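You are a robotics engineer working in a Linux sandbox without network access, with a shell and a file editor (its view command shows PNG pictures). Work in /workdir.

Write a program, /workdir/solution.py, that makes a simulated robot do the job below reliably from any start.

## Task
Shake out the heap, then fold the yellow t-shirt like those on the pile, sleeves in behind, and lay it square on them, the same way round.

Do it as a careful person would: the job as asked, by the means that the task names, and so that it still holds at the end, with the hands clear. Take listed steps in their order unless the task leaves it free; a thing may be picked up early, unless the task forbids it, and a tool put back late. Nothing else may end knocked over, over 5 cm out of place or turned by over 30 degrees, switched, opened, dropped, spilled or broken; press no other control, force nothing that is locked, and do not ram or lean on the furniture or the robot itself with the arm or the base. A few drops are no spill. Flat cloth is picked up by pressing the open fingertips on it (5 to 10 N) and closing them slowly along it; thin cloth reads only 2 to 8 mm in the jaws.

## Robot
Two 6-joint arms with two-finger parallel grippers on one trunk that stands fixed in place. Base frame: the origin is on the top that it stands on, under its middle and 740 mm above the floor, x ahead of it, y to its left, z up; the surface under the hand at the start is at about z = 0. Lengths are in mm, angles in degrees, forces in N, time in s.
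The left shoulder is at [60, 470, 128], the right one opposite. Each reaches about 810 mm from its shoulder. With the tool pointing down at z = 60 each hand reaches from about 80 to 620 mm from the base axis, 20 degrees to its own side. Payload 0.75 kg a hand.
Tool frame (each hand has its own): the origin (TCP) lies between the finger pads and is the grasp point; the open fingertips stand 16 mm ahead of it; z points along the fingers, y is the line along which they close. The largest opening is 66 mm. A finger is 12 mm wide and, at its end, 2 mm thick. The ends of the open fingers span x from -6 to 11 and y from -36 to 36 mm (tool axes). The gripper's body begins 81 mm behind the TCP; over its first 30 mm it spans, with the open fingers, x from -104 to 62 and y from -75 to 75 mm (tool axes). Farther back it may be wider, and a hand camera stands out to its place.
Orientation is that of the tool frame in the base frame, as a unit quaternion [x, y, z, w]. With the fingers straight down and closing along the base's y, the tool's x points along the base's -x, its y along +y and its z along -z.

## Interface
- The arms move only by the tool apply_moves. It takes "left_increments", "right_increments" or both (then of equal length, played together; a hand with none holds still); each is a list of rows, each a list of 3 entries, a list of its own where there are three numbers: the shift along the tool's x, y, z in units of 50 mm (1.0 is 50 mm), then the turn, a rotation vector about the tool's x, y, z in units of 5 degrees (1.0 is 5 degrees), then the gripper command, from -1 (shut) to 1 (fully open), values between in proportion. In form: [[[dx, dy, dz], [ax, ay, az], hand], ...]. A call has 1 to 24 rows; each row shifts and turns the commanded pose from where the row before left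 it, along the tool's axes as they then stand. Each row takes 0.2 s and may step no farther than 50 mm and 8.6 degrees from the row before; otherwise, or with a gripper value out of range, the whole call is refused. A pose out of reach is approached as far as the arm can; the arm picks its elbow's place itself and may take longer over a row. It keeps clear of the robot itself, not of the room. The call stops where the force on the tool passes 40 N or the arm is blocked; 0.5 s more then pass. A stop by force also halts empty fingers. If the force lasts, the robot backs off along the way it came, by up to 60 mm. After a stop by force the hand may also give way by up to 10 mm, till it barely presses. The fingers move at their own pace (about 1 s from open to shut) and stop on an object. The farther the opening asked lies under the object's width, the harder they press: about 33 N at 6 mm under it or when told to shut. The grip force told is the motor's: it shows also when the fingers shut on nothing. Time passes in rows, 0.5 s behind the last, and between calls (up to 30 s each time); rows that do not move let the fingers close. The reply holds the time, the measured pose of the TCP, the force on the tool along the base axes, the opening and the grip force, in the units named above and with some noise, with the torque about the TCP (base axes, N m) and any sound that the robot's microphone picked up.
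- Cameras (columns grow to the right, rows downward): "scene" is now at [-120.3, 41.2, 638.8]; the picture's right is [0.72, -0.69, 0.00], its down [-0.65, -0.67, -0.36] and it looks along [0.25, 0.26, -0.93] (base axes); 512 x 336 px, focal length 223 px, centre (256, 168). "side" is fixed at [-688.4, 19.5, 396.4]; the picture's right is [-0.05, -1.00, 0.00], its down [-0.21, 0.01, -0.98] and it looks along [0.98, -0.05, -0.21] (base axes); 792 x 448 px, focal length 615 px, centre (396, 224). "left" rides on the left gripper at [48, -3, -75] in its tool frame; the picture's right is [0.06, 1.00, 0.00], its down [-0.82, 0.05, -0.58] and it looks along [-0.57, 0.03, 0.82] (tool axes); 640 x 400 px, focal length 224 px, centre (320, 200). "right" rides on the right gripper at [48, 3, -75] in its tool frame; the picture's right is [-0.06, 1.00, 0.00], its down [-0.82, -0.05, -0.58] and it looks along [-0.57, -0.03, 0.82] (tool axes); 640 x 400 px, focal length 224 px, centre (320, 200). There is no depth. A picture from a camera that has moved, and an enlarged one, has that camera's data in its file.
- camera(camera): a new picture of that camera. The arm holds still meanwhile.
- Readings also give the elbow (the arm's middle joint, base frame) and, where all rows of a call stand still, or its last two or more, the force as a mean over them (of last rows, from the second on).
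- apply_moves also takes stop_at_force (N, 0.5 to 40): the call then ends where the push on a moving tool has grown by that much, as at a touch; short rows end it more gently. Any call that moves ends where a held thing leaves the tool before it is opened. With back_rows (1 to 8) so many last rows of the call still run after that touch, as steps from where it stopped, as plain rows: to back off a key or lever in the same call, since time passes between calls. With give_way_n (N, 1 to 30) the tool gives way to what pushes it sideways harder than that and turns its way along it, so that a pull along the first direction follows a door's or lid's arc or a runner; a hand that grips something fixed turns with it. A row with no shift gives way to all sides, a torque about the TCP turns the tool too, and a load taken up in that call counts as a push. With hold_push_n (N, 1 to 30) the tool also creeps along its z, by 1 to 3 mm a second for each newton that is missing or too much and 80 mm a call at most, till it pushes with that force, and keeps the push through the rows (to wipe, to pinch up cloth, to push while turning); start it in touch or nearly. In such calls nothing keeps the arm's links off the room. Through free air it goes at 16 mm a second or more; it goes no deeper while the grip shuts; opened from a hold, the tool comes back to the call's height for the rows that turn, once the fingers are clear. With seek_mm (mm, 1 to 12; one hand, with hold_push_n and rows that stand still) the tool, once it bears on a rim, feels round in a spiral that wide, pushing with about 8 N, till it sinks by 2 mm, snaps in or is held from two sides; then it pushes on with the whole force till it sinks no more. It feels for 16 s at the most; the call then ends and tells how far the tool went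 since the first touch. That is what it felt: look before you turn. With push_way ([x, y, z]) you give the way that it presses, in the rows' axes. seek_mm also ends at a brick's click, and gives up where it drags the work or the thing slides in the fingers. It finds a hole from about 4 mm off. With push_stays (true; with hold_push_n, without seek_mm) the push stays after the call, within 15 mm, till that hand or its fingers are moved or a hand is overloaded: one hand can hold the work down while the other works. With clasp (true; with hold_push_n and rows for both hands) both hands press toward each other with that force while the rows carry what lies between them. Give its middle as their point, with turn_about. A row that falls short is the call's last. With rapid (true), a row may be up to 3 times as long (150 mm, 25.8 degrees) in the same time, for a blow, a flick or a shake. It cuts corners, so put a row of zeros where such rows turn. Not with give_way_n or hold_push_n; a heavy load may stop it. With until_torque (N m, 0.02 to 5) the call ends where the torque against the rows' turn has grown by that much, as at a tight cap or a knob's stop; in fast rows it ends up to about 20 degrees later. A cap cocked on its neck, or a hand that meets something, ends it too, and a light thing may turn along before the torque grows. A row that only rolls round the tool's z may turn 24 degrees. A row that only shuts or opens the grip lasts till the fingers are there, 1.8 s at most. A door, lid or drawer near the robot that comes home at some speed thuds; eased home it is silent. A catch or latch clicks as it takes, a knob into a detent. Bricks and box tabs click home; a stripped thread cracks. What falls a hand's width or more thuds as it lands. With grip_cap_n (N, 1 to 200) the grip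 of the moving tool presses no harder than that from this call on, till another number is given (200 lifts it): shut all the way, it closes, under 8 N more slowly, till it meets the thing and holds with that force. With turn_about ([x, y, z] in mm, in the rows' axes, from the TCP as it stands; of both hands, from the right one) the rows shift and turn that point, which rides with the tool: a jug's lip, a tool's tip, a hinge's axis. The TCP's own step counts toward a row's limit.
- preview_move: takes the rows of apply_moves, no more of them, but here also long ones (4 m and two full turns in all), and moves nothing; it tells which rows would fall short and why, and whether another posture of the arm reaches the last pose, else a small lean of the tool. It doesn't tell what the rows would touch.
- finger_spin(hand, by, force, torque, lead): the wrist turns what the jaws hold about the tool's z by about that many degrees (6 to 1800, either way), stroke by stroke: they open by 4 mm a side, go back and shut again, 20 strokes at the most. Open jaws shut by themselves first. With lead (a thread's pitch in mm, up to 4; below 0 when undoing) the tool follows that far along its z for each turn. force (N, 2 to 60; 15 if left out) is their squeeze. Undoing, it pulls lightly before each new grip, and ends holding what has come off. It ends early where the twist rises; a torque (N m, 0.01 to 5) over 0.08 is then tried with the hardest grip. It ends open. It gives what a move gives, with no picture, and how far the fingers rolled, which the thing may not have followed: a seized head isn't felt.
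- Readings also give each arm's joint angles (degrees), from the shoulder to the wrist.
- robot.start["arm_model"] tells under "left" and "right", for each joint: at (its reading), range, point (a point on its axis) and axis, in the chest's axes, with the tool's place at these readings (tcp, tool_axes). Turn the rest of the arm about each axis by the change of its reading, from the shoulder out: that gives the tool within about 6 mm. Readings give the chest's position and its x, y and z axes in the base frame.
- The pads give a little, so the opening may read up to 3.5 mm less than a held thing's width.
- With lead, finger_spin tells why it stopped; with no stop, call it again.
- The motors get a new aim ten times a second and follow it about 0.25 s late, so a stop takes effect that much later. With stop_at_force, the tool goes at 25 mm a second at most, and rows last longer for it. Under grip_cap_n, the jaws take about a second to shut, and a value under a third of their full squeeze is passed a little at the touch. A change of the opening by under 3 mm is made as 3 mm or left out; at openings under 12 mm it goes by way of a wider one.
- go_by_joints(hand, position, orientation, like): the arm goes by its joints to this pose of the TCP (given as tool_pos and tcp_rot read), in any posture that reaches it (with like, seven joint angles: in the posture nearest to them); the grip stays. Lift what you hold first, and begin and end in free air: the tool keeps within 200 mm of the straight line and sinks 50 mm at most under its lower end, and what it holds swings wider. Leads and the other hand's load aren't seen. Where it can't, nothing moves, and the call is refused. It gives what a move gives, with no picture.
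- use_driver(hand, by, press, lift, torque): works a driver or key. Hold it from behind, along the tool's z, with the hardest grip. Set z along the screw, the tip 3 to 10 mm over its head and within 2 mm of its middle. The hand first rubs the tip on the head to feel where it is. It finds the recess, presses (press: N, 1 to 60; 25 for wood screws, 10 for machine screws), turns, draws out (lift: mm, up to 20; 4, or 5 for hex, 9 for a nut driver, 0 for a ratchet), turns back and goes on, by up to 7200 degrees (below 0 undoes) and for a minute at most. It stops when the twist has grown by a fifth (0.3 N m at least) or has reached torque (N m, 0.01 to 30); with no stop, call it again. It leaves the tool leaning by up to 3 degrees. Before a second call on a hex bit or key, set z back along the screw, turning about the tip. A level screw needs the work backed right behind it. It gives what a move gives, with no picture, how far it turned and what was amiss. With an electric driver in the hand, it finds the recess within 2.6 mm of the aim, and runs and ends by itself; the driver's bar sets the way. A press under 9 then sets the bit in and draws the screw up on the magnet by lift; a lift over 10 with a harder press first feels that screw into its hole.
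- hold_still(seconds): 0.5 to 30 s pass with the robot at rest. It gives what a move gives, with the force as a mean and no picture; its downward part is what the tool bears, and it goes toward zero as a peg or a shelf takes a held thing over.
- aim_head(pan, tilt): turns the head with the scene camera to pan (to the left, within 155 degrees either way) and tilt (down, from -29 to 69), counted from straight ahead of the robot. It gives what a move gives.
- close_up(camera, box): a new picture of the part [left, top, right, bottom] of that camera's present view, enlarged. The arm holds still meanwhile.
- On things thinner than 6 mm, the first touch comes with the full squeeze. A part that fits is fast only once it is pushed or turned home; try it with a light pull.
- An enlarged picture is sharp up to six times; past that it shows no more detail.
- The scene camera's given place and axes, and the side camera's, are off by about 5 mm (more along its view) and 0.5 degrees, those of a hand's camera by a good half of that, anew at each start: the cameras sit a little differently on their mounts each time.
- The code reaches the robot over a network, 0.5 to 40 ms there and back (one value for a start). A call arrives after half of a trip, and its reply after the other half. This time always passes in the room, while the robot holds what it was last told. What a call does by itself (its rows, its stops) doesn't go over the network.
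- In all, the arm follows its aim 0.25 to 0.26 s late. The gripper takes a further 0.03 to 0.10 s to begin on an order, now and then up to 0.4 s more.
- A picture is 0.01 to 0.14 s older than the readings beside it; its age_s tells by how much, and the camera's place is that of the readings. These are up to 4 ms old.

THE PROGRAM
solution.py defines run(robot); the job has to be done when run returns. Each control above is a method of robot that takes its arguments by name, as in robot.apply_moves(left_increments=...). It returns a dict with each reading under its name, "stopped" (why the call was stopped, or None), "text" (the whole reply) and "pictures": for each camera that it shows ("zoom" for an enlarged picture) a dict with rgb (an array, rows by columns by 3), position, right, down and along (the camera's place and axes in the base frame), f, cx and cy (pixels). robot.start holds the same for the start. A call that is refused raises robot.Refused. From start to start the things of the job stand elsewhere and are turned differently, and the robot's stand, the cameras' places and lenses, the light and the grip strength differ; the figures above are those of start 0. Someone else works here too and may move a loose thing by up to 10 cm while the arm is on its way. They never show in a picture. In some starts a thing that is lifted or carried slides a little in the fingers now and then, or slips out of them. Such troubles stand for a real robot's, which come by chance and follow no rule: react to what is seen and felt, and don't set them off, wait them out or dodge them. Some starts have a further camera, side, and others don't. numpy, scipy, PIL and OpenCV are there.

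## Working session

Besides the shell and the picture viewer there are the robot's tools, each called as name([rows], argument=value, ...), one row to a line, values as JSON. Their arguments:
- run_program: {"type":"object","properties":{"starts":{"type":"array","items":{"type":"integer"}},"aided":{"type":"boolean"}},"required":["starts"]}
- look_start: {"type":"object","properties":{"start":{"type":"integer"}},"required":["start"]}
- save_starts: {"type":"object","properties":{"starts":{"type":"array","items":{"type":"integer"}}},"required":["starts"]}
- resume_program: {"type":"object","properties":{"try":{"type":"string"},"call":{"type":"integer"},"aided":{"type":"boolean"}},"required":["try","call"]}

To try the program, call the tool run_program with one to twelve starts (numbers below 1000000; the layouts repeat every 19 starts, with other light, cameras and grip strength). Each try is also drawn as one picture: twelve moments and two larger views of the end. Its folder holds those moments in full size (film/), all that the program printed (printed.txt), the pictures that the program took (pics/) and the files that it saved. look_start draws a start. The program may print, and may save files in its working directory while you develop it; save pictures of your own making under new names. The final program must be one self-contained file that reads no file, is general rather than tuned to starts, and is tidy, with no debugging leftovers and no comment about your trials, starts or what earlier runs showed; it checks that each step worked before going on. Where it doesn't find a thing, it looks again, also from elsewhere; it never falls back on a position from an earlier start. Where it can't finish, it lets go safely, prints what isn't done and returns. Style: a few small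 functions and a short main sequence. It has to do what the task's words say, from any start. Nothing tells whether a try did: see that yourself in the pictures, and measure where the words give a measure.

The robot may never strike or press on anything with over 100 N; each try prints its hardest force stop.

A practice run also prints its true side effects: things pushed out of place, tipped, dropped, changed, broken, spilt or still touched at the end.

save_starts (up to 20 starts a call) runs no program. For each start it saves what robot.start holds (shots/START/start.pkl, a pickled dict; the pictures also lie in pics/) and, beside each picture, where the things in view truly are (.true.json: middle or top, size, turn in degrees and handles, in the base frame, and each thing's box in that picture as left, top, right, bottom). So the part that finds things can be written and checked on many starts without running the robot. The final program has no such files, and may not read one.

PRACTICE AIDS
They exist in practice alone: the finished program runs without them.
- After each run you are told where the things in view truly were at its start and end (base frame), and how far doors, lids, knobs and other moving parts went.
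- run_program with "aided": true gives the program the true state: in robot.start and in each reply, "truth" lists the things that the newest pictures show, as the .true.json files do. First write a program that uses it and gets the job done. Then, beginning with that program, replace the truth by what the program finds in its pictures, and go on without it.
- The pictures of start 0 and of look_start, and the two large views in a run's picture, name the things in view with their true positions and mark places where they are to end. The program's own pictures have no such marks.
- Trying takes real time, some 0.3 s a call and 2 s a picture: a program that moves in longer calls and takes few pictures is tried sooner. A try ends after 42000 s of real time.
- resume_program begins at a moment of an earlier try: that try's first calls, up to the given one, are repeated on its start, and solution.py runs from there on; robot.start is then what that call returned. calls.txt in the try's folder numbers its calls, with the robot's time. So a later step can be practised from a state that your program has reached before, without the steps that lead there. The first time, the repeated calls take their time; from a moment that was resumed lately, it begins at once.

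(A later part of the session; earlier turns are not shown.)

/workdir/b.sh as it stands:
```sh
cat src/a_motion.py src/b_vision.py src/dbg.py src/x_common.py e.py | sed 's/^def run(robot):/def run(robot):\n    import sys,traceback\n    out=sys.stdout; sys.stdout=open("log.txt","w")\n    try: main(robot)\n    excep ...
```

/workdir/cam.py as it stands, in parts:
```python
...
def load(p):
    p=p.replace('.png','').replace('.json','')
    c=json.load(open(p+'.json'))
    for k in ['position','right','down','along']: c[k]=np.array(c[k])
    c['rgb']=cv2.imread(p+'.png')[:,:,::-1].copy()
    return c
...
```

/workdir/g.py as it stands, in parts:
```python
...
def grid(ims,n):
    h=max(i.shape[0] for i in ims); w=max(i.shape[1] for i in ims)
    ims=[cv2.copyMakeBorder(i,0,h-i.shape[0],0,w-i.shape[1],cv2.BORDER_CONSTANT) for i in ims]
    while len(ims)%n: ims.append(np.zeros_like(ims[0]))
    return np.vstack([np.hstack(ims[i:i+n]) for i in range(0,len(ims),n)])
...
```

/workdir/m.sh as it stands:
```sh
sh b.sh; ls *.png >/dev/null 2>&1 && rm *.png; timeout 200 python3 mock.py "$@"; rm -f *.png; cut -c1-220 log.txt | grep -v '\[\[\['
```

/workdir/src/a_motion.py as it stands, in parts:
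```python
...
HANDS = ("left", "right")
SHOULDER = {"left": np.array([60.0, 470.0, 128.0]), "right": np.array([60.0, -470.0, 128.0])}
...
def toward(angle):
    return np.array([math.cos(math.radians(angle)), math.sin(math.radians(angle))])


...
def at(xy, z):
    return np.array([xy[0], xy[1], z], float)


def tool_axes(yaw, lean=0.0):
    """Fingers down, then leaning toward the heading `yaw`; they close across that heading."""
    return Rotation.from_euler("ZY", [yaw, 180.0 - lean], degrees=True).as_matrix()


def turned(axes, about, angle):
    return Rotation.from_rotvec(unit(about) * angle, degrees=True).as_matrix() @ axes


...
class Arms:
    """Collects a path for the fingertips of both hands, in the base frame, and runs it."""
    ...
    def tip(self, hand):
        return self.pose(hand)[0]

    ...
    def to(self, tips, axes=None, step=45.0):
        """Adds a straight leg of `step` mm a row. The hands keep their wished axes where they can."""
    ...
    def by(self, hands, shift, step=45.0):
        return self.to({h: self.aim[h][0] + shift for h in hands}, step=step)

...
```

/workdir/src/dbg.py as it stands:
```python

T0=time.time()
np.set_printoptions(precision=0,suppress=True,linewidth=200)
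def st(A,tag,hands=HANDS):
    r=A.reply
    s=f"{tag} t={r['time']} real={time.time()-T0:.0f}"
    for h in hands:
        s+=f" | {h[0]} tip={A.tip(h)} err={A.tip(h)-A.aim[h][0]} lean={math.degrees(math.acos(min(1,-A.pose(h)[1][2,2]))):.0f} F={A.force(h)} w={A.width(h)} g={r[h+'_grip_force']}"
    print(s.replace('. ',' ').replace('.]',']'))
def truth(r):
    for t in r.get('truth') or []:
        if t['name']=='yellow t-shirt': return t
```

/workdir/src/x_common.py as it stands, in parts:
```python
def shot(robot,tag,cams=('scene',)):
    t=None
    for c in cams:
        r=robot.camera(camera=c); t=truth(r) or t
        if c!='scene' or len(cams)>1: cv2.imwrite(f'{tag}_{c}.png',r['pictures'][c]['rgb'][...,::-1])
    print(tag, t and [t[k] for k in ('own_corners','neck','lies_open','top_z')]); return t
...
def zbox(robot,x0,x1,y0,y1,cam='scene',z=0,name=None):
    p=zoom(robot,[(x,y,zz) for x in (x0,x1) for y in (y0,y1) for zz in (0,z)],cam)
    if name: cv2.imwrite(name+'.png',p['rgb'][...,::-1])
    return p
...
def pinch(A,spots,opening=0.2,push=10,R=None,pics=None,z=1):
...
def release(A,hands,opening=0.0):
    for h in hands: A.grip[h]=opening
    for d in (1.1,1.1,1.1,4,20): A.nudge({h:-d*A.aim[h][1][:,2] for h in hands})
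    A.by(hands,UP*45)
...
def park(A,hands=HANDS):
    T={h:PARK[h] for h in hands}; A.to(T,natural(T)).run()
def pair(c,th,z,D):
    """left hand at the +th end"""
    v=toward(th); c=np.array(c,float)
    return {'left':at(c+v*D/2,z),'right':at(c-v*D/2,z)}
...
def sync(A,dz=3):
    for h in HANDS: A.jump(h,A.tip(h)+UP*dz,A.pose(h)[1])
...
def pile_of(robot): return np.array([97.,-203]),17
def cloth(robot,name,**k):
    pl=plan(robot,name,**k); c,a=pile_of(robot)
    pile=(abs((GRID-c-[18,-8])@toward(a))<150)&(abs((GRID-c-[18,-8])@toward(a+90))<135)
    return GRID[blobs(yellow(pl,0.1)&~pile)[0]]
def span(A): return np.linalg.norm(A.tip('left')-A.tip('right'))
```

View /workdir/v/b.png

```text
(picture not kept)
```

```bash
cd /workdir; cat e011.py; cat e007.py; cat mock.py; cat sh.py; cat g.py; cat cam.py
```

```text
def run(robot):
    A=Arms(robot); sync(A)
    D=495
    T=pair((150,80),80,440,D); A.to(T,natural(T)); T=pair((520,150),90,35,D); A.to(T,natural(T)).to(pair((600,140),90,30,D)).run(); st(A,'laid')
    P=cloth(robot,'lay0'); P=P[P[:,0]<400]
    release(A,HANDS,0.2)
    spots={'left':corner(P,toward(135),9),'right':corner(P,toward(-135),9)}; print(spots)
    pinch(A,spots,pics='p')
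    D=span(A)+12; print('D',D)
    T=pair((340,110),90,520,D); A.by(HANDS,UP*60).to(T,natural(T,50))
    T=pair((615,110),90,520,D); A.to(T,natural(T,90)).run(); st(A,'HH'); shot(robot,'hh',('side',))
    T=pair((160,125),90,35,D); A.to(T,natural(T)).to(pair((100,125),90,10,D)).run(); st(A,'laid')
    release(A,HANDS); park(A)
    P=cloth(robot,'lay1')
    for x in (60,340):
        for y in (-160,120): zbox(robot,x,x+300,y,y+310)
    B=P[(P[:,0]>150)&(P[:,0]<300)]; y=B[:,1].mean()-105
    top=P[abs(P[:,1]-y)<6][:,0].max(); hem=P[abs(P[:,1]-y)<6][:,0].min(); print('y',y,'top',top,'hem',hem)
    pinch(A,{'left':((top-14,y),90),'right':((hem+12,y),90)},pics='q')
    D=span(A)+6
    A.by(HANDS,UP*60).to(pair((340,-10),0,400,D)).run(); st(A,'side hang')
    shot(robot,'sh',('side','scene'))
    A.to(pair((345,215),0,210,D)).to(pair((345,130),0,180,D)).to(pair((345,40),0,70,D)).to(pair((345,10),0,14,D)).run(); st(A,'U2')
    release(A,HANDS,-0.3); park(A)
    P=cloth(robot,'lay2'); shot(robot,'strip',('side',))
    top=P[:,0].max(); hem=np.percentile(P[:,0],1); x=(top+hem)/2-5; Q=P[abs(P[:,0]-x)<10][:,1]; print(top,hem,x,Q.min(),Q.max())
    R={'left':tool_axes(-90,25),'right':tool_axes(90,15)}
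    pinch(A,{'left':((x,Q.max()-14),0),'right':((x,Q.min()+14),0)},R=R,pics='r',z=3)
    D=span(A)+6; m=(x,(Q.min()+Q.max())/2)
    c,a=pile_of(robot); u=toward(a)
    A.by(HANDS,UP*60).to(pair(m,90,320,D)).run(); st(A,'mid hang'); shot(robot,'mh',('side','scene'))
    R={'left':turned(tool_axes(a-90),at(toward(-140-90),0),35),'right':tool_axes(a+90,0)}
    A.to(pair(c+u*160,a+90,315,D),R).run(); st(A,'over'); shot(robot,'ov',('side','scene'))
    A.to(pair(c-u*85,a+90,70,D)).to(pair(c-u*115,a+90,56,D)).run(); st(A,'on'); shot(robot,'on',('side','scene','left','right'))
    release(A,HANDS,-0.3); A.by(HANDS,np.array([60,0,100.])); park(A)
    zbox(robot,c[0]-190,c[0]+190,c[1]-190,c[1]+190,z=60,name='end_top'); zbox(robot,c[0]-190,c[0]+190,c[1]-190,c[1]+190,z=100,cam='side',name='end_side')
def corner(P,d,inset=20):
    k=P[np.argmax(P@d)]
    near=P[np.linalg.norm(P-k,axis=1)<50]; inw=unit(near.mean(0)-k)
    return k+inw*inset,heading(inw)+90
def take(A,E,dirs,V,zone=None):
    for k in range(3):
        P=GRID[E.mask()]
        if zone: P=P[zone(P)]
        spots={h:corner(P,d) for h,d in dirs.items()}; print('spots',spots); shot(A.robot,'  true')
        if pinch(A,spots,rows=V['rows'],opening=V['opening']): return True
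        dirs={h:d for h,d in dirs.items() if A.width(h)<=0.6}; print('MISS',list(dirs))
        release(A,dirs); park(A,dirs)
    raise RuntimeError('miss')
def trail(A,E,V,first):
    q=np.array([200,90,450. if first else 640])
    go(A,lifted(A,['left'],90),{'left':reach('left',q,30)}); st(A,'up',['left'])
    if not first: shake(A,['left'])
    e=np.array([540,400,45]) if not first else np.array([490,350,45])
    A.move(left=([] if first else [reach('left',(140,20,540),30)])+[reach('left',e)]); st(A,'trailed',['left'])
    P=GRID[E.mask()]; r=np.linalg.norm(P-e[:2],axis=1); k=P[np.argmax(r)]
    print('rope',r.max(),k)
    return r.max(),unit(k-e[:2])
def spread(A,D):
    go(A,lifted(A,HANDS,60),both((270,150),0,430,15,D)); st(A,'spread')
    shake(A,HANDS,60); zbox(A.robot,200,330,-130,430,z=450)
    go(A,both((220,120),-8,350,15,D),both((560,150),0,45,15,D)); st(A,'laid'); shot(A.robot,'  true')
def run(robot):
    A=Arms(robot)
    n=int(round(robot.start['left_tool_pos'][1]*10))
    V=dict(rows=[2,7][n%2],opening=[0.4,0.8][n//2%2]); print(V)
    for h in HANDS: A.jump(h,*PARK[h]); st(A,'jump',[h])
    E=Eyes(robot)
    p=GRID[E.mask(60,(-60,400,-60,400))].mean(0); print('heap',p)
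    R=tool_axes(outward('left',p))
    A.move(left=[(at(p,190),R),(at(p,80),R)]); st(A,'down',['left'])
    A.play({'left':[(A.aim['left'][0]-UP*i,R,SHUT) for i in (1,2,3,4)]}); st(A,'shut',['left'])
    for k in range(3):
        L,d=trail(A,E,V,k==0)
        if L>460: break
        release(A,['left']); take(A,E,{'left':d},V)
    else: return
    take(A,E,{'right':d},V)
    D=np.linalg.norm(A.pos('left')-A.pos('right')); print('D',D)
    for k in range(3):
        spread(A,D)
        P=GRID[E.mask(name=f'spread{k}')]; P=P[P[:,0]<560]
        a,b=P[np.argmax(P@vec(135))],P[np.argmax(P@vec(-135))]
        print('corners',a,b,'area',(P[:,0]<400).sum()*4)
        if max(a[0],b[0])<370 and 270<np.linalg.norm(a-b)<370: break
        tipp=P[np.argmin(P[:,0])]; h='right' if tipp[1]<150 else 'left'
        release(A,[h],0.3); take(A,E,{h:vec(180+(15 if h=='right' else -15))},V); D=480
    else: return
    release(A,HANDS,0.3)
    take(A,E,{'left':vec(135),'right':vec(-135)},V,lambda P:P[:,0]<400)
    D=np.linalg.norm(A.pos('left')-A.pos('right'))+5; print('D',D)
    go(A,lifted(A,HANDS,60),both((240,120),-15,520,30,D)); st(A,'HH')
    shake(A,HANDS,60); zbox(robot,130,330,-130,370,z=520); shot(robot,'  true',('side',))
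    go(A,both((175,150),-25,430,15,D),both((480,130),-25,60,15,D),both((530,105),-25,25,15,D)); st(A,'laid')
    release(A,HANDS); park(A); st(A,'park')
    E.mask(name='flat'); shot(robot,'flat',('scene','side'))
    for x in (60,340):
        for y in (-100,190): zbox(robot,x,x+300,y,y+310)
"""kinematic dry run of solution.py: no cloth, pictures from a folder"""
import pickle,sys,numpy as np,importlib.util,json
from scipy.spatial.transform import Rotation as Ro
from cam import load
spec=importlib.util.spec_from_file_location('sol','solution.py'); S=importlib.util.module_from_spec(spec); spec.loader.exec_module(S)
O={}; exec(open('src/old_a_motion.txt').read(),O)
class Robot:
    class Refused(Exception): pass
    def __init__(s,pics):
        s.start=pickle.load(open('shots/0/start.pkl','rb')); s.start['truth']=json.load(open('shots/0/pics/000_scene.true.json'))['things']
        s.r=dict(s.start); s.pics=pics; s.k=0; s.t=-1; s.q={}
    def apply_moves(s,**k):
        s.r=dict(s.r)
        for h in ('left','right'):
            rows=k.get(h+'_increments')
            if not rows: continue
            p=np.array(s.r[h+'_tool_pos']); R=Ro.from_quat(s.r[h+'_tcp_rot']); m=3 if k.get('rapid') else 1
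            for d,a,g in rows:
                assert np.linalg.norm(d)<=m and np.linalg.norm(a)*5<=8.6*m and -1<=g<=1,(d,a,g)
                p=p+R.apply(np.array(d)*50); R=R*Ro.from_rotvec(np.array(a)*5,degrees=True)
                q=O['joints'](h,p,R.as_matrix())
                if q is None or q[1]>70 or q[4]>126 or q[4]<-105 or abs(q[5])>170 or abs(q[3])>80: print('  !!',h,p,q)
                elif s.q.get(h) is not None and abs(q-s.q[h]).max()>25*m: print('  !! jump',h,p,s.q[h],q)
                s.q[h]=q
            s.r[h+'_tool_pos']=list(p); s.r[h+'_tcp_rot']=list(R.as_quat()); s.r[h+'_width']=max(3,33*(g+1)); n=len(rows)
        s.r['time']=round(s.r['time']+.5+.2*n,1)
        return s.r
    def go_by_joints(s,hand,position,orientation):
        s.r=dict(s.r); s.r[hand+'_tool_pos']=position; s.r[hand+'_tcp_rot']=orientation; s.q[hand]=None; return s.r
    def aim_head(s,**k): return s.r
    def hold_still(s,**k): return s.r
    def camera(s,camera): return dict(s.r,pictures={camera:load('runs/007_start1/pics/004_scene.png')})
    def close_up(s,camera,box):
        if s.r['time']!=s.t: s.t=s.r['time']; s.last=load(s.pics[min(s.k,len(s.pics)-1)]); s.k+=1
        return dict(s.r,pictures={'zoom':s.last})
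if __name__=='__main__': S.run(Robot(sys.argv[1:]))
"""python3 sh.py run starts names scale ncols : plan pictures cropped to the work zone"""
import sys,cv2,numpy as np,os,glob
from g import grid
run,starts,names,sc,n=sys.argv[1],sys.argv[2].split(','),sys.argv[3].split(','),float(sys.argv[4]),int(sys.argv[5])
if starts==['all']: starts=sorted([d.split('start')[-1] for d in glob.glob(f'runs/{run}_start*')],key=int)
ims=[]
for s in starts:
    for nm in names:
        for f in sorted(glob.glob(f'runs/{run}_start{s}/{nm}.png')) or [None]:
            if f is None and '*' in nm: continue
            im=cv2.imread(f)[30:370,30:410] if f else np.zeros((340,380,3),np.uint8)
            im=cv2.resize(im,None,fx=sc,fy=sc,interpolation=cv2.INTER_AREA)
            cv2.putText(im,f'{s} {os.path.basename(f or nm)[:-4]}',(3,13),0,0.45,(255,0,255),1); ims.append(im)
cv2.imwrite('v/a.png',grid(ims,n))
import cv2,numpy as np,sys,glob
def grid(ims,n):
    h=max(i.shape[0] for i in ims); w=max(i.shape[1] for i in ims)
    ims=[cv2.copyMakeBorder(i,0,h-i.shape[0],0,w-i.shape[1],cv2.BORDER_CONSTANT) for i in ims]
    while len(ims)%n: ims.append(np.zeros_like(ims[0]))
    return np.vstack([np.hstack(ims[i:i+n]) for i in range(0,len(ims),n)])
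if __name__=='__main__':
    out,n,sc=sys.argv[1],int(sys.argv[2]),float(sys.argv[3])
    ims=[]
    for f in sys.argv[4:]:
        im=cv2.imread(f); im=cv2.resize(im,None,fx=sc,fy=sc,interpolation=cv2.INTER_AREA if sc<1 else cv2.INTER_CUBIC)
        p=f.split('/'); lab=(p[1] if len(p)>2 else '')+' '+p[-1][:-4]
        cv2.putText(im,lab,(3,13),0,0.45,(0,0,0),3);cv2.putText(im,lab,(3,13),0,0.45,(255,255,255),1); ims.append(im)
    cv2.imwrite(out,grid(ims,n))
import json,numpy as np,cv2
def load(p):
    p=p.replace('.png','').replace('.json','')
    c=json.load(open(p+'.json'))
    for k in ['position','right','down','along']: c[k]=np.array(c[k])
    c['rgb']=cv2.imread(p+'.png')[:,:,::-1].copy()
    return c
def ray(c,u,v): return c['along']+c['right']*(u-c['cx'])/c['f']+c['down']*(v-c['cy'])/c['f']
def hit(c,u,v,ax=2,val=0):
    d=ray(c,u,v); return c['position']+d*(val-c['position'][ax])/d[ax]
def proj(c,P):
    d=np.asarray(P,float)-c['position']; z=d@c['along']
    return np.stack([c['cx']+c['f']*(d@c['right'])/z,c['cy']+c['f']*(d@c['down'])/z],-1)
def top(c,z=0,s=2,x0=-200,x1=900,y0=-900,y1=900):
    X,Y=np.meshgrid(np.arange(x1,x0,-s),np.arange(y1,y0,-s),indexing='ij')
    uv=proj(c,np.stack([X,Y,np.full(X.shape,z)],-1)).astype(np.float32)
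    return cv2.remap(c['rgb'],uv[...,0]-.5,uv[...,1]-.5,cv2.INTER_LINEAR)
```

```bash
cd /workdir
tail -32 runs/012_start1/calls.txt | cut -c1-110; python3 - <<'E'
import json,glob
for s in range(19):
    out=[]
    for f in glob.glob(f'shots/{s}/pics/*.true.json'):
        for t in json.load(open(f))['things']:
            if 'yellow t-shirt'!=t['name']: out.append(json.dumps({k:v for k,v in t.items() if k!='box'}))
    print(s,sorted(set(out)) if s==0 else [ [v for k,v in json.loads(o).items() if k in('middle','top','turn','turn_deg')] for o in sorted(set(out))])
E
```

```text
59 81.4 s apply_moves
60 83.1 s apply_moves
61 87.9 s apply_moves
62 87.9 s camera
63 90.9 s apply_moves
64 95.1 s apply_moves
65 95.2 s camera
66 95.2 s close_up
67 95.4 s camera
68 95.5 s camera
69 98.9 s apply_moves
70 98.9 s camera
71 99.0 s camera
72 100.5 s apply_moves
73 100.6 s camera
74 100.6 s camera
75 103.0 s apply_moves
76 103.0 s camera
77 103.1 s camera
78 103.1 s camera
79 103.2 s camera
80 103.2 s camera
81 103.3 s close_up
82 107.5 s apply_moves
83 112.7 s apply_moves
84 112.7 s camera
85 112.7 s close_up
86 112.9 s camera
87 113.0 s camera
88 113.0 s close_up
89 113.0 s camera
90 113.1 s close_up
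0 ['{"name": "folded yellow t-shirt", "centre": [76.0, -247.0, 31.0], "size": [215.0, 244.0, 21.0], "yaw": -95.0, "tilt": 0, "foot_top_z": [21.0, 41.0]}', '{"name": "folded yellow t-shirt", "centre": [85.0, -249.0, 10.0], "size": [215.0, 244.0, 21.0], "yaw": -97.0, "tilt": 0, "foot_top_z": [-2.0, 22.0]}']
1 [[], []]
2 [[], []]
3 [[], []]
4 [[], []]
5 [[], []]
6 [[], []]
7 [[], []]
8 [[], []]
9 [[], []]
10 [[], []]
11 []
12 [[], []]
13 [[]]
14 [[], []]
15 [[], []]
16 [[], []]
17 [[], []]
18 [[], []]
```

```bash
cd /workdir; python3 - <<'E'
import cv2
from g import grid
a=[cv2.resize(cv2.imread(f'runs/{r}_start1/{n}.png')[30:370,60:420],None,fx=1.5,fy=1.5) for r,n in (('011','lay0'),('012','lay1'),('012','lay2'))]
a.append(cv2.imread('runs/011_start1/end_top.png'))
cv2.imwrite('v/a.png',grid(a,4))
E
```

```text
(no output)
```

View /workdir/v/a.png

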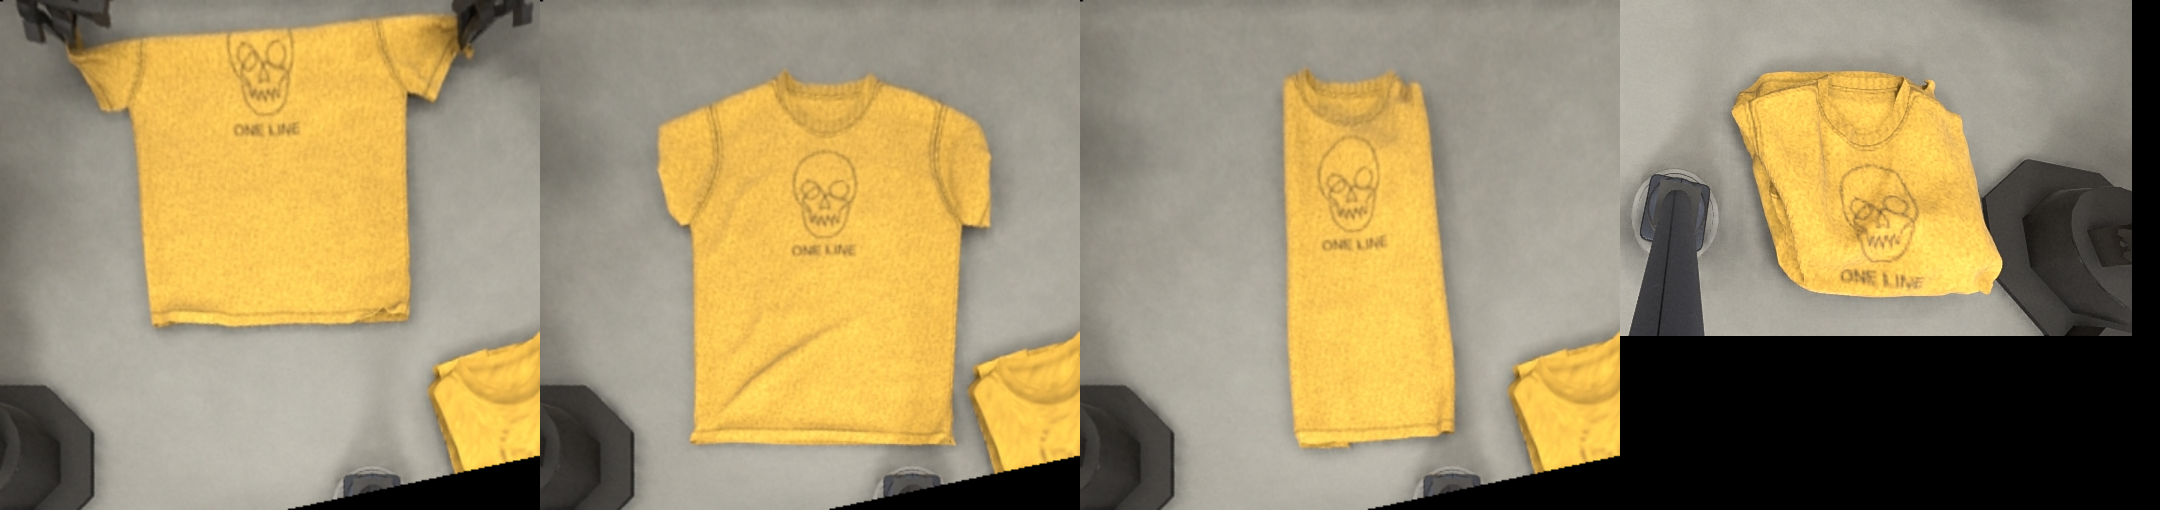

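```bash
cd /workdir; cat > piles.py <<'E'
import json,glob
def piles(s):
    out={}
    for f in glob.glob(f'shots/{s}/pics/*.true.json'):
        for t in json.load(open(f))['things']:
            if t['name'].startswith('folded'): out[round(t['centre'][2]/21-.5)]=(t['centre'][:2],t['yaw']+90,t['size'],t['foot_top_z'])
    return out
if __name__=='__main__':
    for s in range(19): print(s,piles(s))
E
python3 piles.py
```

```text
0 {1: ([76.0, -247.0], -5.0, [215.0, 244.0, 21.0], [21.0, 41.0]), 0: ([85.0, -249.0], -7.0, [215.0, 244.0, 21.0], [-2.0, 22.0])}
1 {1: ([97.0, -203.0], 17.0, [215.0, 244.0, 21.0], [21.0, 41.0]), 0: ([106.0, -190.0], 14.0, [215.0, 244.0, 21.0], [-2.0, 22.0])}
2 {1: ([236.0, -209.0], -13.0, [215.0, 244.0, 21.0], [21.0, 41.0]), 0: ([246.0, -212.0], -15.0, [215.0, 244.0, 21.0], [-2.0, 22.0])}
3 {1: ([105.0, -199.0], -11.0, [215.0, 244.0, 21.0], [21.0, 41.0]), 0: ([114.0, -203.0], -13.0, [215.0, 244.0, 21.0], [-2.0, 22.0])}
4 {1: ([161.0, -214.0], -14.0, [215.0, 244.0, 21.0], [21.0, 41.0]), 0: ([171.0, -216.0], -17.0, [215.0, 244.0, 21.0], [-2.0, 22.0])}
5 {1: ([178.0, -237.0], 7.0, [215.0, 244.0, 21.0], [21.0, 41.0]), 0: ([190.0, -228.0], 4.0, [215.0, 244.0, 21.0], [-2.0, 22.0])}
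6 {1: ([124.0, -218.0], -11.0, [215.0, 244.0, 21.0], [21.0, 41.0]), 0: ([133.0, -222.0], -13.0, [215.0, 244.0, 21.0], [-2.0, 22.0])}
7 {1: ([134.0, -231.0], -26.0, [215.0, 244.0, 21.0], [21.0, 41.0]), 0: ([144.0, -226.0], -28.0, [215.0, 244.0, 21.0], [-2.0, 22.0])}
8 {1: ([179.0, -234.0], 11.0, [215.0, 244.0, 21.0], [21.0, 41.0]), 0: ([190.0, -221.0], 9.0, [215.0, 244.0, 21.0], [-2.0, 22.0])}
9 {1: ([183.0, -229.0], -5.0, [215.0, 244.0, 21.0], [21.0, 41.0]), 0: ([192.0, -230.0], -7.0, [215.0, 244.0, 21.0], [-2.0, 22.0])}
10 {1: ([191.0, -227.0], 1.0, [215.0, 244.0, 21.0], [21.0, 41.0]), 0: ([199.0, -222.0], -1.0, [215.0, 244.0, 21.0], [-2.0, 22.0])}
11 {}
12 {1: ([99.0, -213.0], 16.0, [215.0, 244.0, 21.0], [21.0, 41.0]), 0: ([109.0, -200.0], 14.0, [215.0, 244.0, 21.0], [-2.0, 22.0])}
13 {1: ([78.0, -207.0], -2.0, [215.0, 244.0, 21.0], [21.0, 41.0])}
14 {1: ([208.0, -207.0], 0.0, [215.0, 244.0, 21.0], [21.0, 41.0]), 0: ([217.0, -204.0], -2.0, [215.0, 244.0, 21.0], [-2.0, 22.0])}
15 {1: ([201.0, -215.0], -1.0, [215.0, 244.0, 21.0], [21.0, 41.0]), 0: ([210.0, -213.0], -4.0, [215.0, 244.0, 21.0], [-2.0, 22.0])}
16 {1: ([135.0, -215.0], -7.0, [215.0, 244.0, 21.0], [21.0, 41.0]), 0: ([144.0, -218.0], -9.0, [215.0, 244.0, 21.0], [-2.0, 22.0])}
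17 {1: ([188.0, -246.0], 28.0, [215.0, 244.0, 21.0], [21.0, 41.0]), 0: ([188.0, -244.0], 28.0, [215.0, 244.0, 21.0], [-2.0, 22.0])}
18 {1: ([248.0, -218.0], -10.0, [215.0, 244.0, 21.0], [21.0, 41.0]), 0: ([258.0, -222.0], -13.0, [215.0, 244.0, 21.0], [-2.0, 22.0])}
```

```bash
cd /workdir; cp e.py e012.py; cat > e.py <<'E'
def run(robot):
    A=Arms(robot); sync(A)
    P=cloth(robot,'lay2')
    a=5; u,v=toward(a),toward(a+90); S,T=P@u,P@v
    top=np.percentile(S,99.5); hem=np.percentile(S,1); s=(top+hem)/2-8; Q=T[abs(S-s)<10]; print(top,hem,s,Q.min(),Q.max())
    R={'left':tool_axes(a-90,30),'right':tool_axes(a+90,20)}
    pinch(A,{'left':(s*u+(Q.max()-22)*v,a),'right':(s*u+(Q.min()+18)*v,a)},R=R,pics='r',z=3,opening=0.5)
    D=span(A)+6; m=s*u+(Q.min()+Q.max())/2*v
    c,b=pile_of(robot); w=toward(b); H=150
    A.to(pair(m+u*25,a+90,70,D),step=35).to(pair(m+u*90,a+90,H,D),step=35).run(); st(A,'tent'); shot(robot,'t0',('side','scene','left','right'))
    A.to(pair(c+w*340,b+90,H,D),step=35).run(); st(A,'side'); shot(robot,'t1',('side','scene','left','right'))
    R={'left':turned(tool_axes(b-90),at(toward(-140-90),0),35),'right':tool_axes(b+90,5)}
    A.to(pair(c+w*120,b+90,H,D),R,step=35).run(); st(A,'edge'); shot(robot,'t2',('side','scene','left','right'))
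    A.to(pair(c-w*30,b+90,H-15,D),step=35).to(pair(c-w*95,b+90,90,D),step=30).to(pair(c-w*118,b+90,66,D),step=25).run(); st(A,'on'); shot(robot,'t3',('side','scene','left','right'))
    release(A,HANDS,-0.3); A.by(HANDS,np.array([60,0,100.])); park(A); shot(robot,'end')
    zbox(robot,c[0]-190,c[0]+190,c[1]-190,c[1]+190,z=60,name='end_top'); zbox(robot,c[0]-190,c[0]+190,c[1]-190,c[1]+190,z=100,cam='side',name='end_side')
E
ls runs/012_start1/pics | grep zoom; sh m.sh runs/012_start1/pics/$(ls runs/012_start1/pics | grep 'zoom.png' | sed -n 2p)
```

```text
072_zoom.json
072_zoom.png
083_zoom.json
083_zoom.png
099_zoom.json
099_zoom.png
104_zoom.json
104_zoom.png
107_zoom.json
107_zoom.png
109_zoom.json
109_zoom.png
586.6746094791656 105.69511909932895 338.1848642892473 -11.352824997561747 196.12933212077695
down t=3.9 real=0 | l tip=[322 203   3] err=[ 0 -0 -0] lean=30 F=[-0 -0  0] w=49.5 g=0.1 | r tip=[336  36   3] err=[-0  0 -0] lean=20 F=[-1  0  1] w=49.5 g=0.2
pinch t=5.4 real=0 | l tip=[322 203  -8] err=[ 0 -0 -0] lean=30 F=[-0 -0  0] w=3 g=0.1 | r tip=[336  36 -14] err=[-0  0 -0] lean=20 F=[-1  0  1] w=3 g=0.2
tent t=7.1 real=0 | l tip=[411 216 150] err=[ 0 -0  0] lean=30 F=[-0 -0  0] w=3 g=0.1 | r tip=[426  43 150] err=[-0  0  0] lean=29 F=[-1  0  1] w=3 g=0.2
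side t=9.0 real=1 | l tip=[397 -21 150] err=[ 0 -0  0] lean=30 F=[-0 -0  0] w=3 g=0.1 | r tip=[ 448 -187  150] err=[0 0 0] lean=20 F=[-1  0  1] w=3 g=0.2
edge t=10.9 real=1 | l tip=[186 -85 150] err=[-0 -0  0] lean=35 F=[-0 -0  0] w=3 g=0.1 | r tip=[ 237 -251  150] err=[-0 -0  0] lean=5 F=[-1  0  1] w=3 g=0.2
on t=13.4 real=1 | l tip=[ -41 -155   66] err=[-0 -0  0] lean=35 F=[-0 -0  0] w=3 g=0.1 | r tip=[  10 -320   66] err=[-0 -0 -0] lean=5 F=[-1  0  1] w=3 g=0.2
```

resume_program(try="012_start1", call=64, aided=true)

```text
start 1: the program ran to its end; ended at 117 s after 37 calls; force stops 0; side effects: none; picture: runs/013_start1/film.png
truly, at the start (base frame, mm): yellow t-shirt middle [79.0, 212.0, 36.0], its own corners (two of the hem, then the upper outer ends) [[6.0, 216.0, 3.0], [91.0, 233.0, 20.0], [95.0, 111.0, 1.0], [25.0, 289.0, 1.0]], the middle of its top edge [171.0, 164.0, 3.0], 17% lying open; folded yellow t-shirt middle [97.0, -203.0, 31.0], turned -73.0 degrees; folded yellow t-shirt middle [106.0, -190.0, 10.0], turned -76.0 degrees
truly, at the end (base frame, mm): yellow t-shirt middle [75.0, -210.0, 50.0], its own corners (two of the hem, then the upper outer ends) [[147.0, -57.0, 21.0], [185.0, -236.0, 52.0], [131.0, -218.0, 51.0], [156.0, -115.0, 49.0]], the middle of its top edge [200.0, -219.0, 45.0], 33% lying open; folded yellow t-shirt middle [96.0, -203.0, 31.0], turned -73.0 degrees; folded yellow t-shirt middle [106.0, -190.0, 10.0], turned -76.0 degrees
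```

```bash
cd /workdir; cut -c1-260 runs/013_start1/log.txt; R=runs/013_start1; python3 g.py v/b.png 4 0.75 $R/t0_side.png $R/t0_scene.png $R/t0_left.png $R/t0_right.png $R/t1_side.png $R/t1_scene.png $R/t1_left.png $R/t1_right.png $R/t2_side.png $R/t2_scene.png $R/t2_left.png $R/t2_right.png $R/t3_side.png $R/t3_scene.png $R/end_top.png $R/end_side.png
```

```text
lay2 [[[82.0, 134.0, 2.0], [103.0, 45.0, 1.0], [482.0, 133.0, 6.0], [448.0, 64.0, 1.0]], [563.0, 137.0, 2.0], 0.53, 30.0]
586.9112623100947 105.71037379816026 338.3108180541275 -11.352824997561747 196.12933212077695
down t=100.4 real=276 | l tip=[325 200  13] err=[ 3 -3 10] lean=31 F=[-1  5 20] w=49.6 g=0.6 | r tip=[338  34   2] err=[ 1 -2 -1] lean=20 F=[3 3 5] w=49.3 g=0.1
r0 [[[84.0, 135.0, 2.0], [104.0, 45.0, 1.0], [481.0, 133.0, 6.0], [448.0, 64.0, 1.0]], [563.0, 136.0, 2.0], 0.54, 28.0]
pinch t=102.0 real=317 | l tip=[322 200  11] err=[-0 -3  4] lean=31 F=[ 1 -0 12] w=2.9 g=4.2 | r tip=[340  38   1] err=[4 2 9] lean=21 F=[ 2  1 13] w=5.9 g=15.6
r1 [[[98.0, 140.0, 2.0], [116.0, 44.0, 1.0], [475.0, 131.0, 6.0], [443.0, 63.0, 1.0]], [554.0, 127.0, 2.0], 0.51, 27.0]
tent t=104.0 real=365 | l tip=[407 215 144] err=[-4  1 -6] lean=30 F=[-9  3 -3] w=1.9 g=32.9 | r tip=[424  44 138] err=[ -2  -1 -12] lean=28 F=[-15 -16  -6] w=4.5 g=32.8
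t0 [[[256.0, 151.0, 2.0], [274.0, 60.0, 2.0], [469.0, 131.0, 6.0], [427.0, 67.0, 3.0]], [558.0, 121.0, 2.0], 0.34, 159.0]
side t=106.2 real=410 | l tip=[395 -18 140] err=[ -2   5 -10] lean=29 F=[-10  11  -4] w=1.9 g=32.9 | r tip=[ 448 -182  130] err=[  1   2 -20] lean=19 F=[12  7  0] w=4.5 g=32.5
t1 [[[320.0, 64.0, 2.0], [326.0, -95.0, 2.0], [419.0, -85.0, 2.0], [445.0, 5.0, 1.0]], [567.0, -58.0, 2.0], 0.37, 149.0]
edge t=108.4 real=456 | l tip=[190 -84 140] err=[  3   3 -10] lean=34 F=[-7 17 -4] w=1.9 g=32.3 | r tip=[ 239 -248  143] err=[ 3  0 -7] lean=5 F=[ 6  5 -0] w=4.5 g=33.1
t2 [[[298.0, 15.0, 9.0], [287.0, -138.0, 1.0], [293.0, -157.0, 7.0], [322.0, -63.0, 1.0]], [376.0, -159.0, 2.0], 0.28, 158.0]
on t=111.1 real=525 | l tip=[ -37 -151   57] err=[ 4  5 -9] lean=34 F=[ 2 16  0] w=1.9 g=32.9 | r tip=[  10 -317   69] err=[1 1 3] lean=5 F=[1 2 5] w=4.5 g=33.3
t3 [[[146.0, -56.0, 23.0], [185.0, -236.0, 52.0], [130.0, -218.0, 52.0], [155.0, -115.0, 49.0]], [199.0, -219.0, 45.0], 0.33, 80.0]
end [[[147.0, -57.0, 21.0], [185.0, -236.0, 52.0], [131.0, -218.0, 51.0], [156.0, -115.0, 49.0]], [200.0, -219.0, 45.0], 0.33, 76.0]
```

View /workdir/v/b.png

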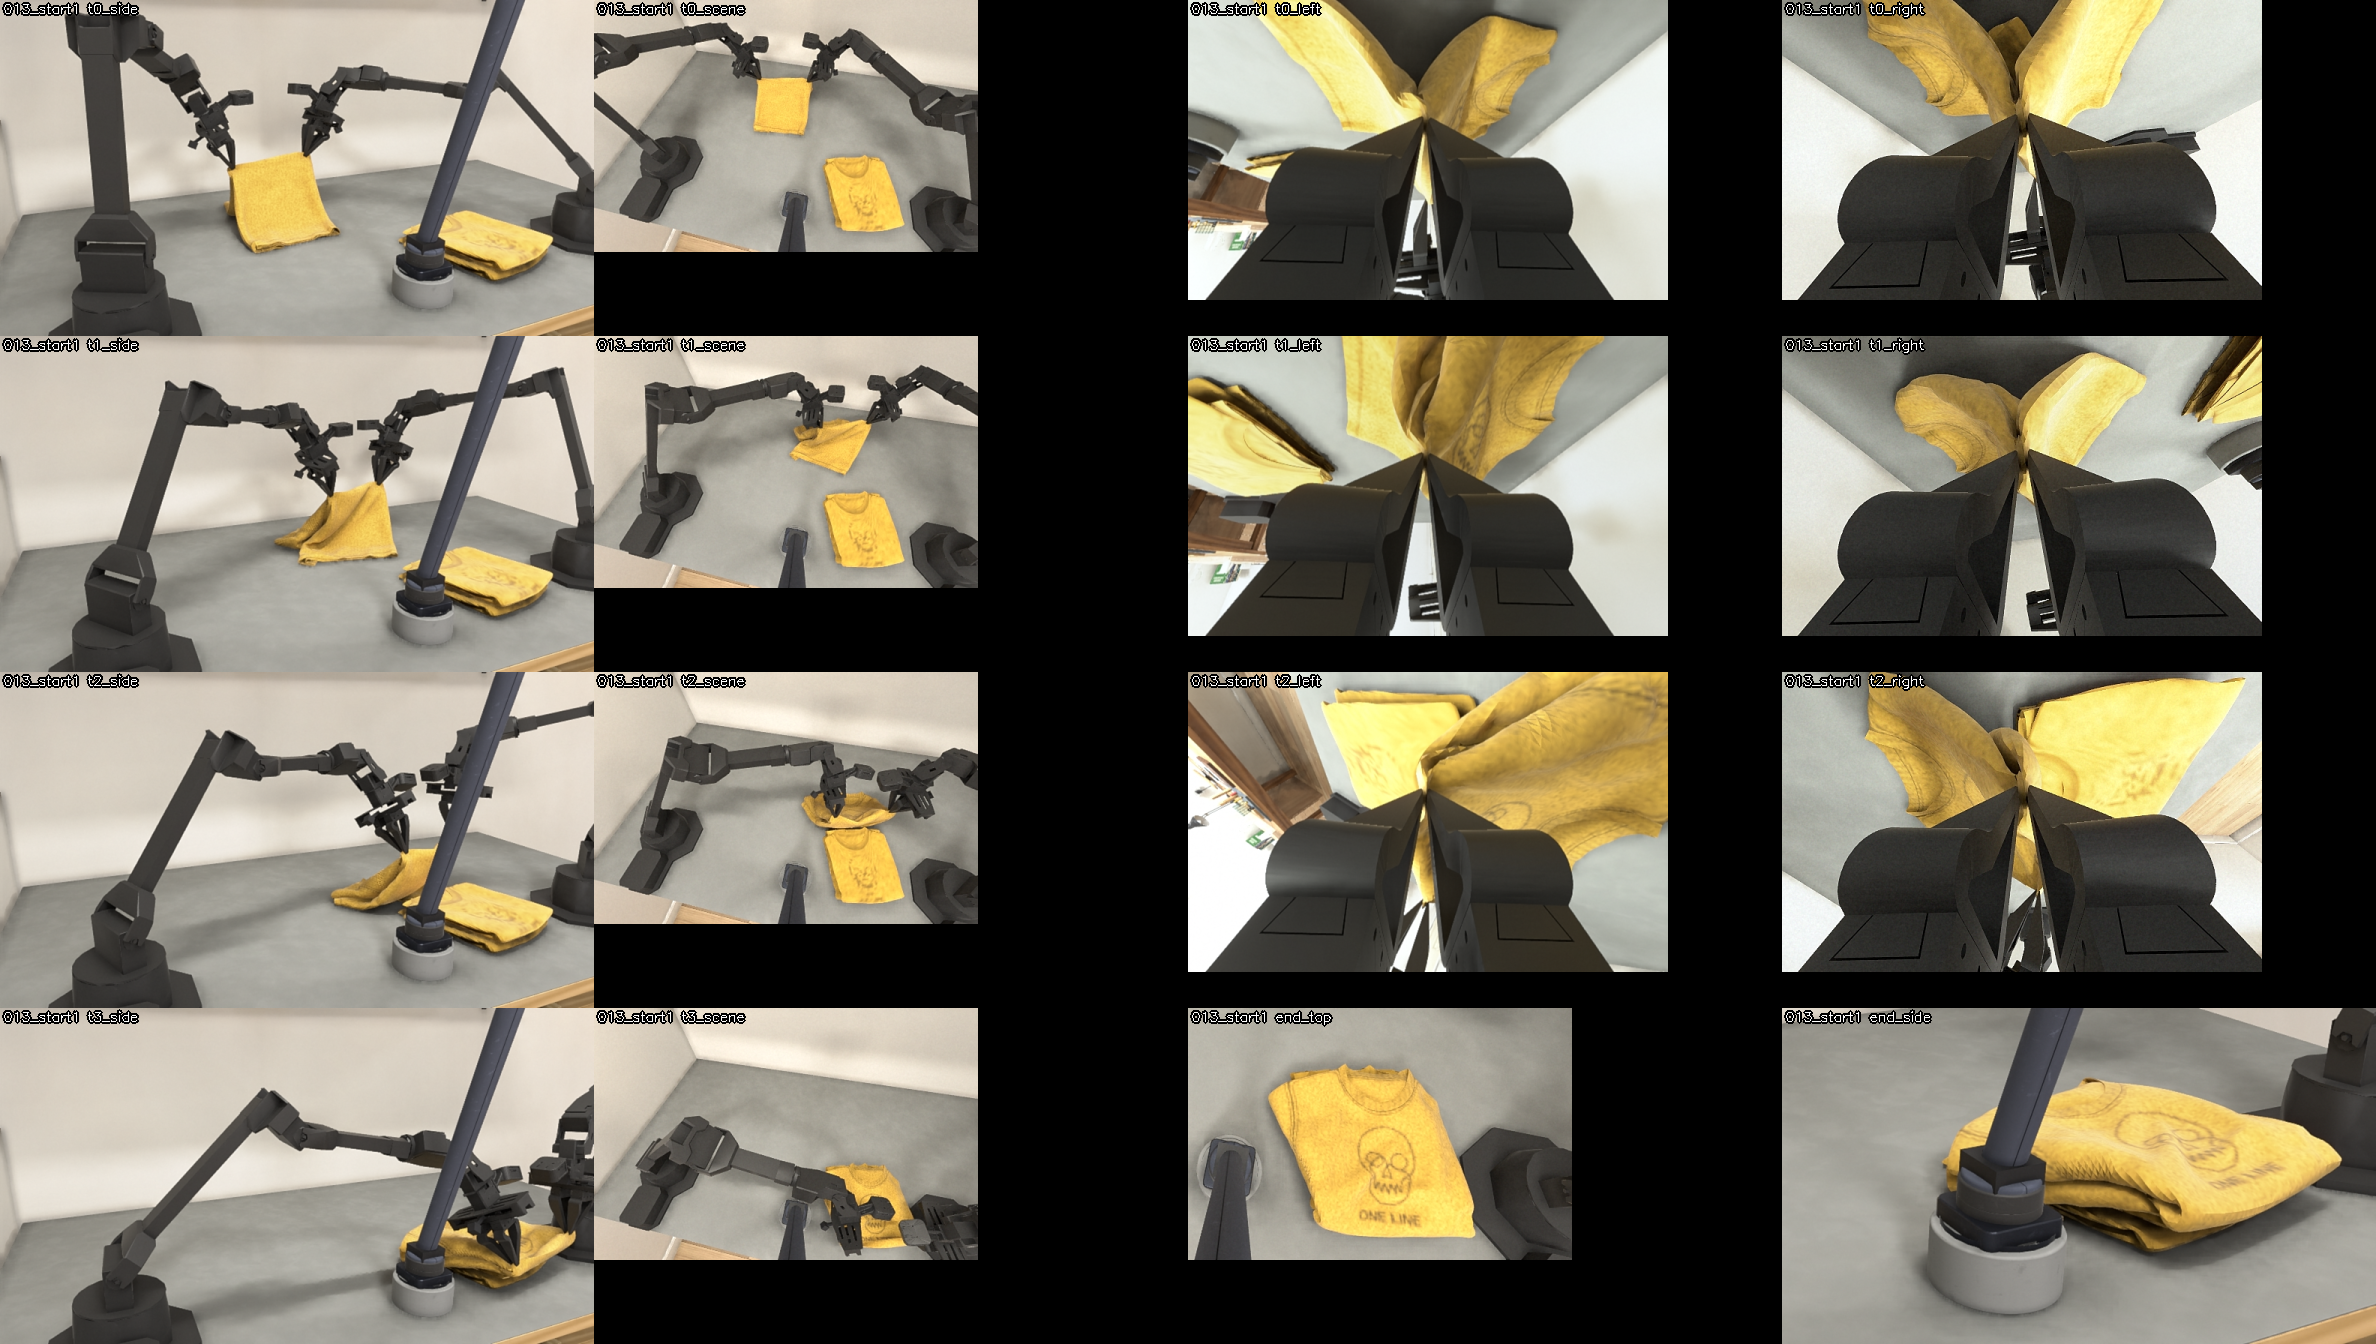

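```bash
cd /workdir
sed -n 64,80p runs/013_start1/calls.txt; cp e.py e013.py; cat > e.py <<'E'
def run(robot):
    A=Arms(robot); sync(A,8)
    a=5; u,v=toward(a),toward(a+90)
    D=span(A)+2; m=(A.tip('left')+A.tip('right'))[:2]/2
    c,b=pile_of(robot); w=toward(b)
    for k,H in enumerate((200,230,310)):
        A.to(pair(m,a+90,H,D),step=35).run(); st(A,'tent'); shot(robot,f't{k}',('side','left','right'))
    R={'left':turned(tool_axes(b-90),at(toward(-140-90),0),35),'right':tool_axes(b+90,5)}
    A.to(pair(c+w*200,b+90,310,D),R).run(); st(A,'edge'); shot(robot,'t3',('side','left','right'))
    A.to(pair(c+w*100,b+90,260,D),step=35).to(pair(c-w*95,b+90,90,D),step=30).to(pair(c-w*112,b+90,70,D),step=25).run(); st(A,'on')
    release(A,HANDS,-0.3); A.by(HANDS,np.array([60,0,100.])); park(A); shot(robot,'end')
    zbox(robot,c[0]-190,c[0]+190,c[1]-190,c[1]+190,z=60,name='end_top'); zbox(robot,c[0]-190,c[0]+190,c[1]-190,c[1]+190,z=100,cam='side',name='end_side')
E
sh b.sh
```

```text
64 95.1 s apply_moves
65 95.9 s go_by_joints
66 96.6 s go_by_joints
67 96.6 s camera
68 96.7 s close_up
69 96.8 s camera
70 100.4 s apply_moves
71 100.4 s camera
72 100.4 s camera
73 102.0 s apply_moves
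74 102.0 s camera
75 102.0 s camera
76 104.0 s apply_moves
77 104.0 s camera
78 104.0 s camera
79 104.1 s camera
80 104.1 s camera
```

resume_program(try="013_start1", call=76, aided=true)

```text
start 1: the program ran to its end; ended at 121 s after 26 calls; force stops 0; side effects: none; picture: runs/014_start1/film.png
truly, at the start (base frame, mm): yellow t-shirt middle [79.0, 212.0, 36.0], its own corners (two of the hem, then the upper outer ends) [[6.0, 216.0, 3.0], [91.0, 233.0, 20.0], [95.0, 111.0, 1.0], [25.0, 289.0, 1.0]], the middle of its top edge [171.0, 164.0, 3.0], 17% lying open; folded yellow t-shirt middle [97.0, -203.0, 31.0], turned -73.0 degrees; folded yellow t-shirt middle [106.0, -190.0, 10.0], turned -76.0 degrees
truly, at the end (base frame, mm): yellow t-shirt middle [80.0, -211.0, 46.0], its own corners (two of the hem, then the upper outer ends) [[118.0, -56.0, 2.0], [205.0, -307.0, 11.0], [157.0, -253.0, 49.0], [140.0, -90.0, 50.0]], the middle of its top edge [214.0, -213.0, 43.0], 37% lying open; folded yellow t-shirt middle [97.0, -203.0, 31.0], turned -73.0 degrees; folded yellow t-shirt middle [106.0, -190.0, 10.0], turned -76.0 degrees
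```

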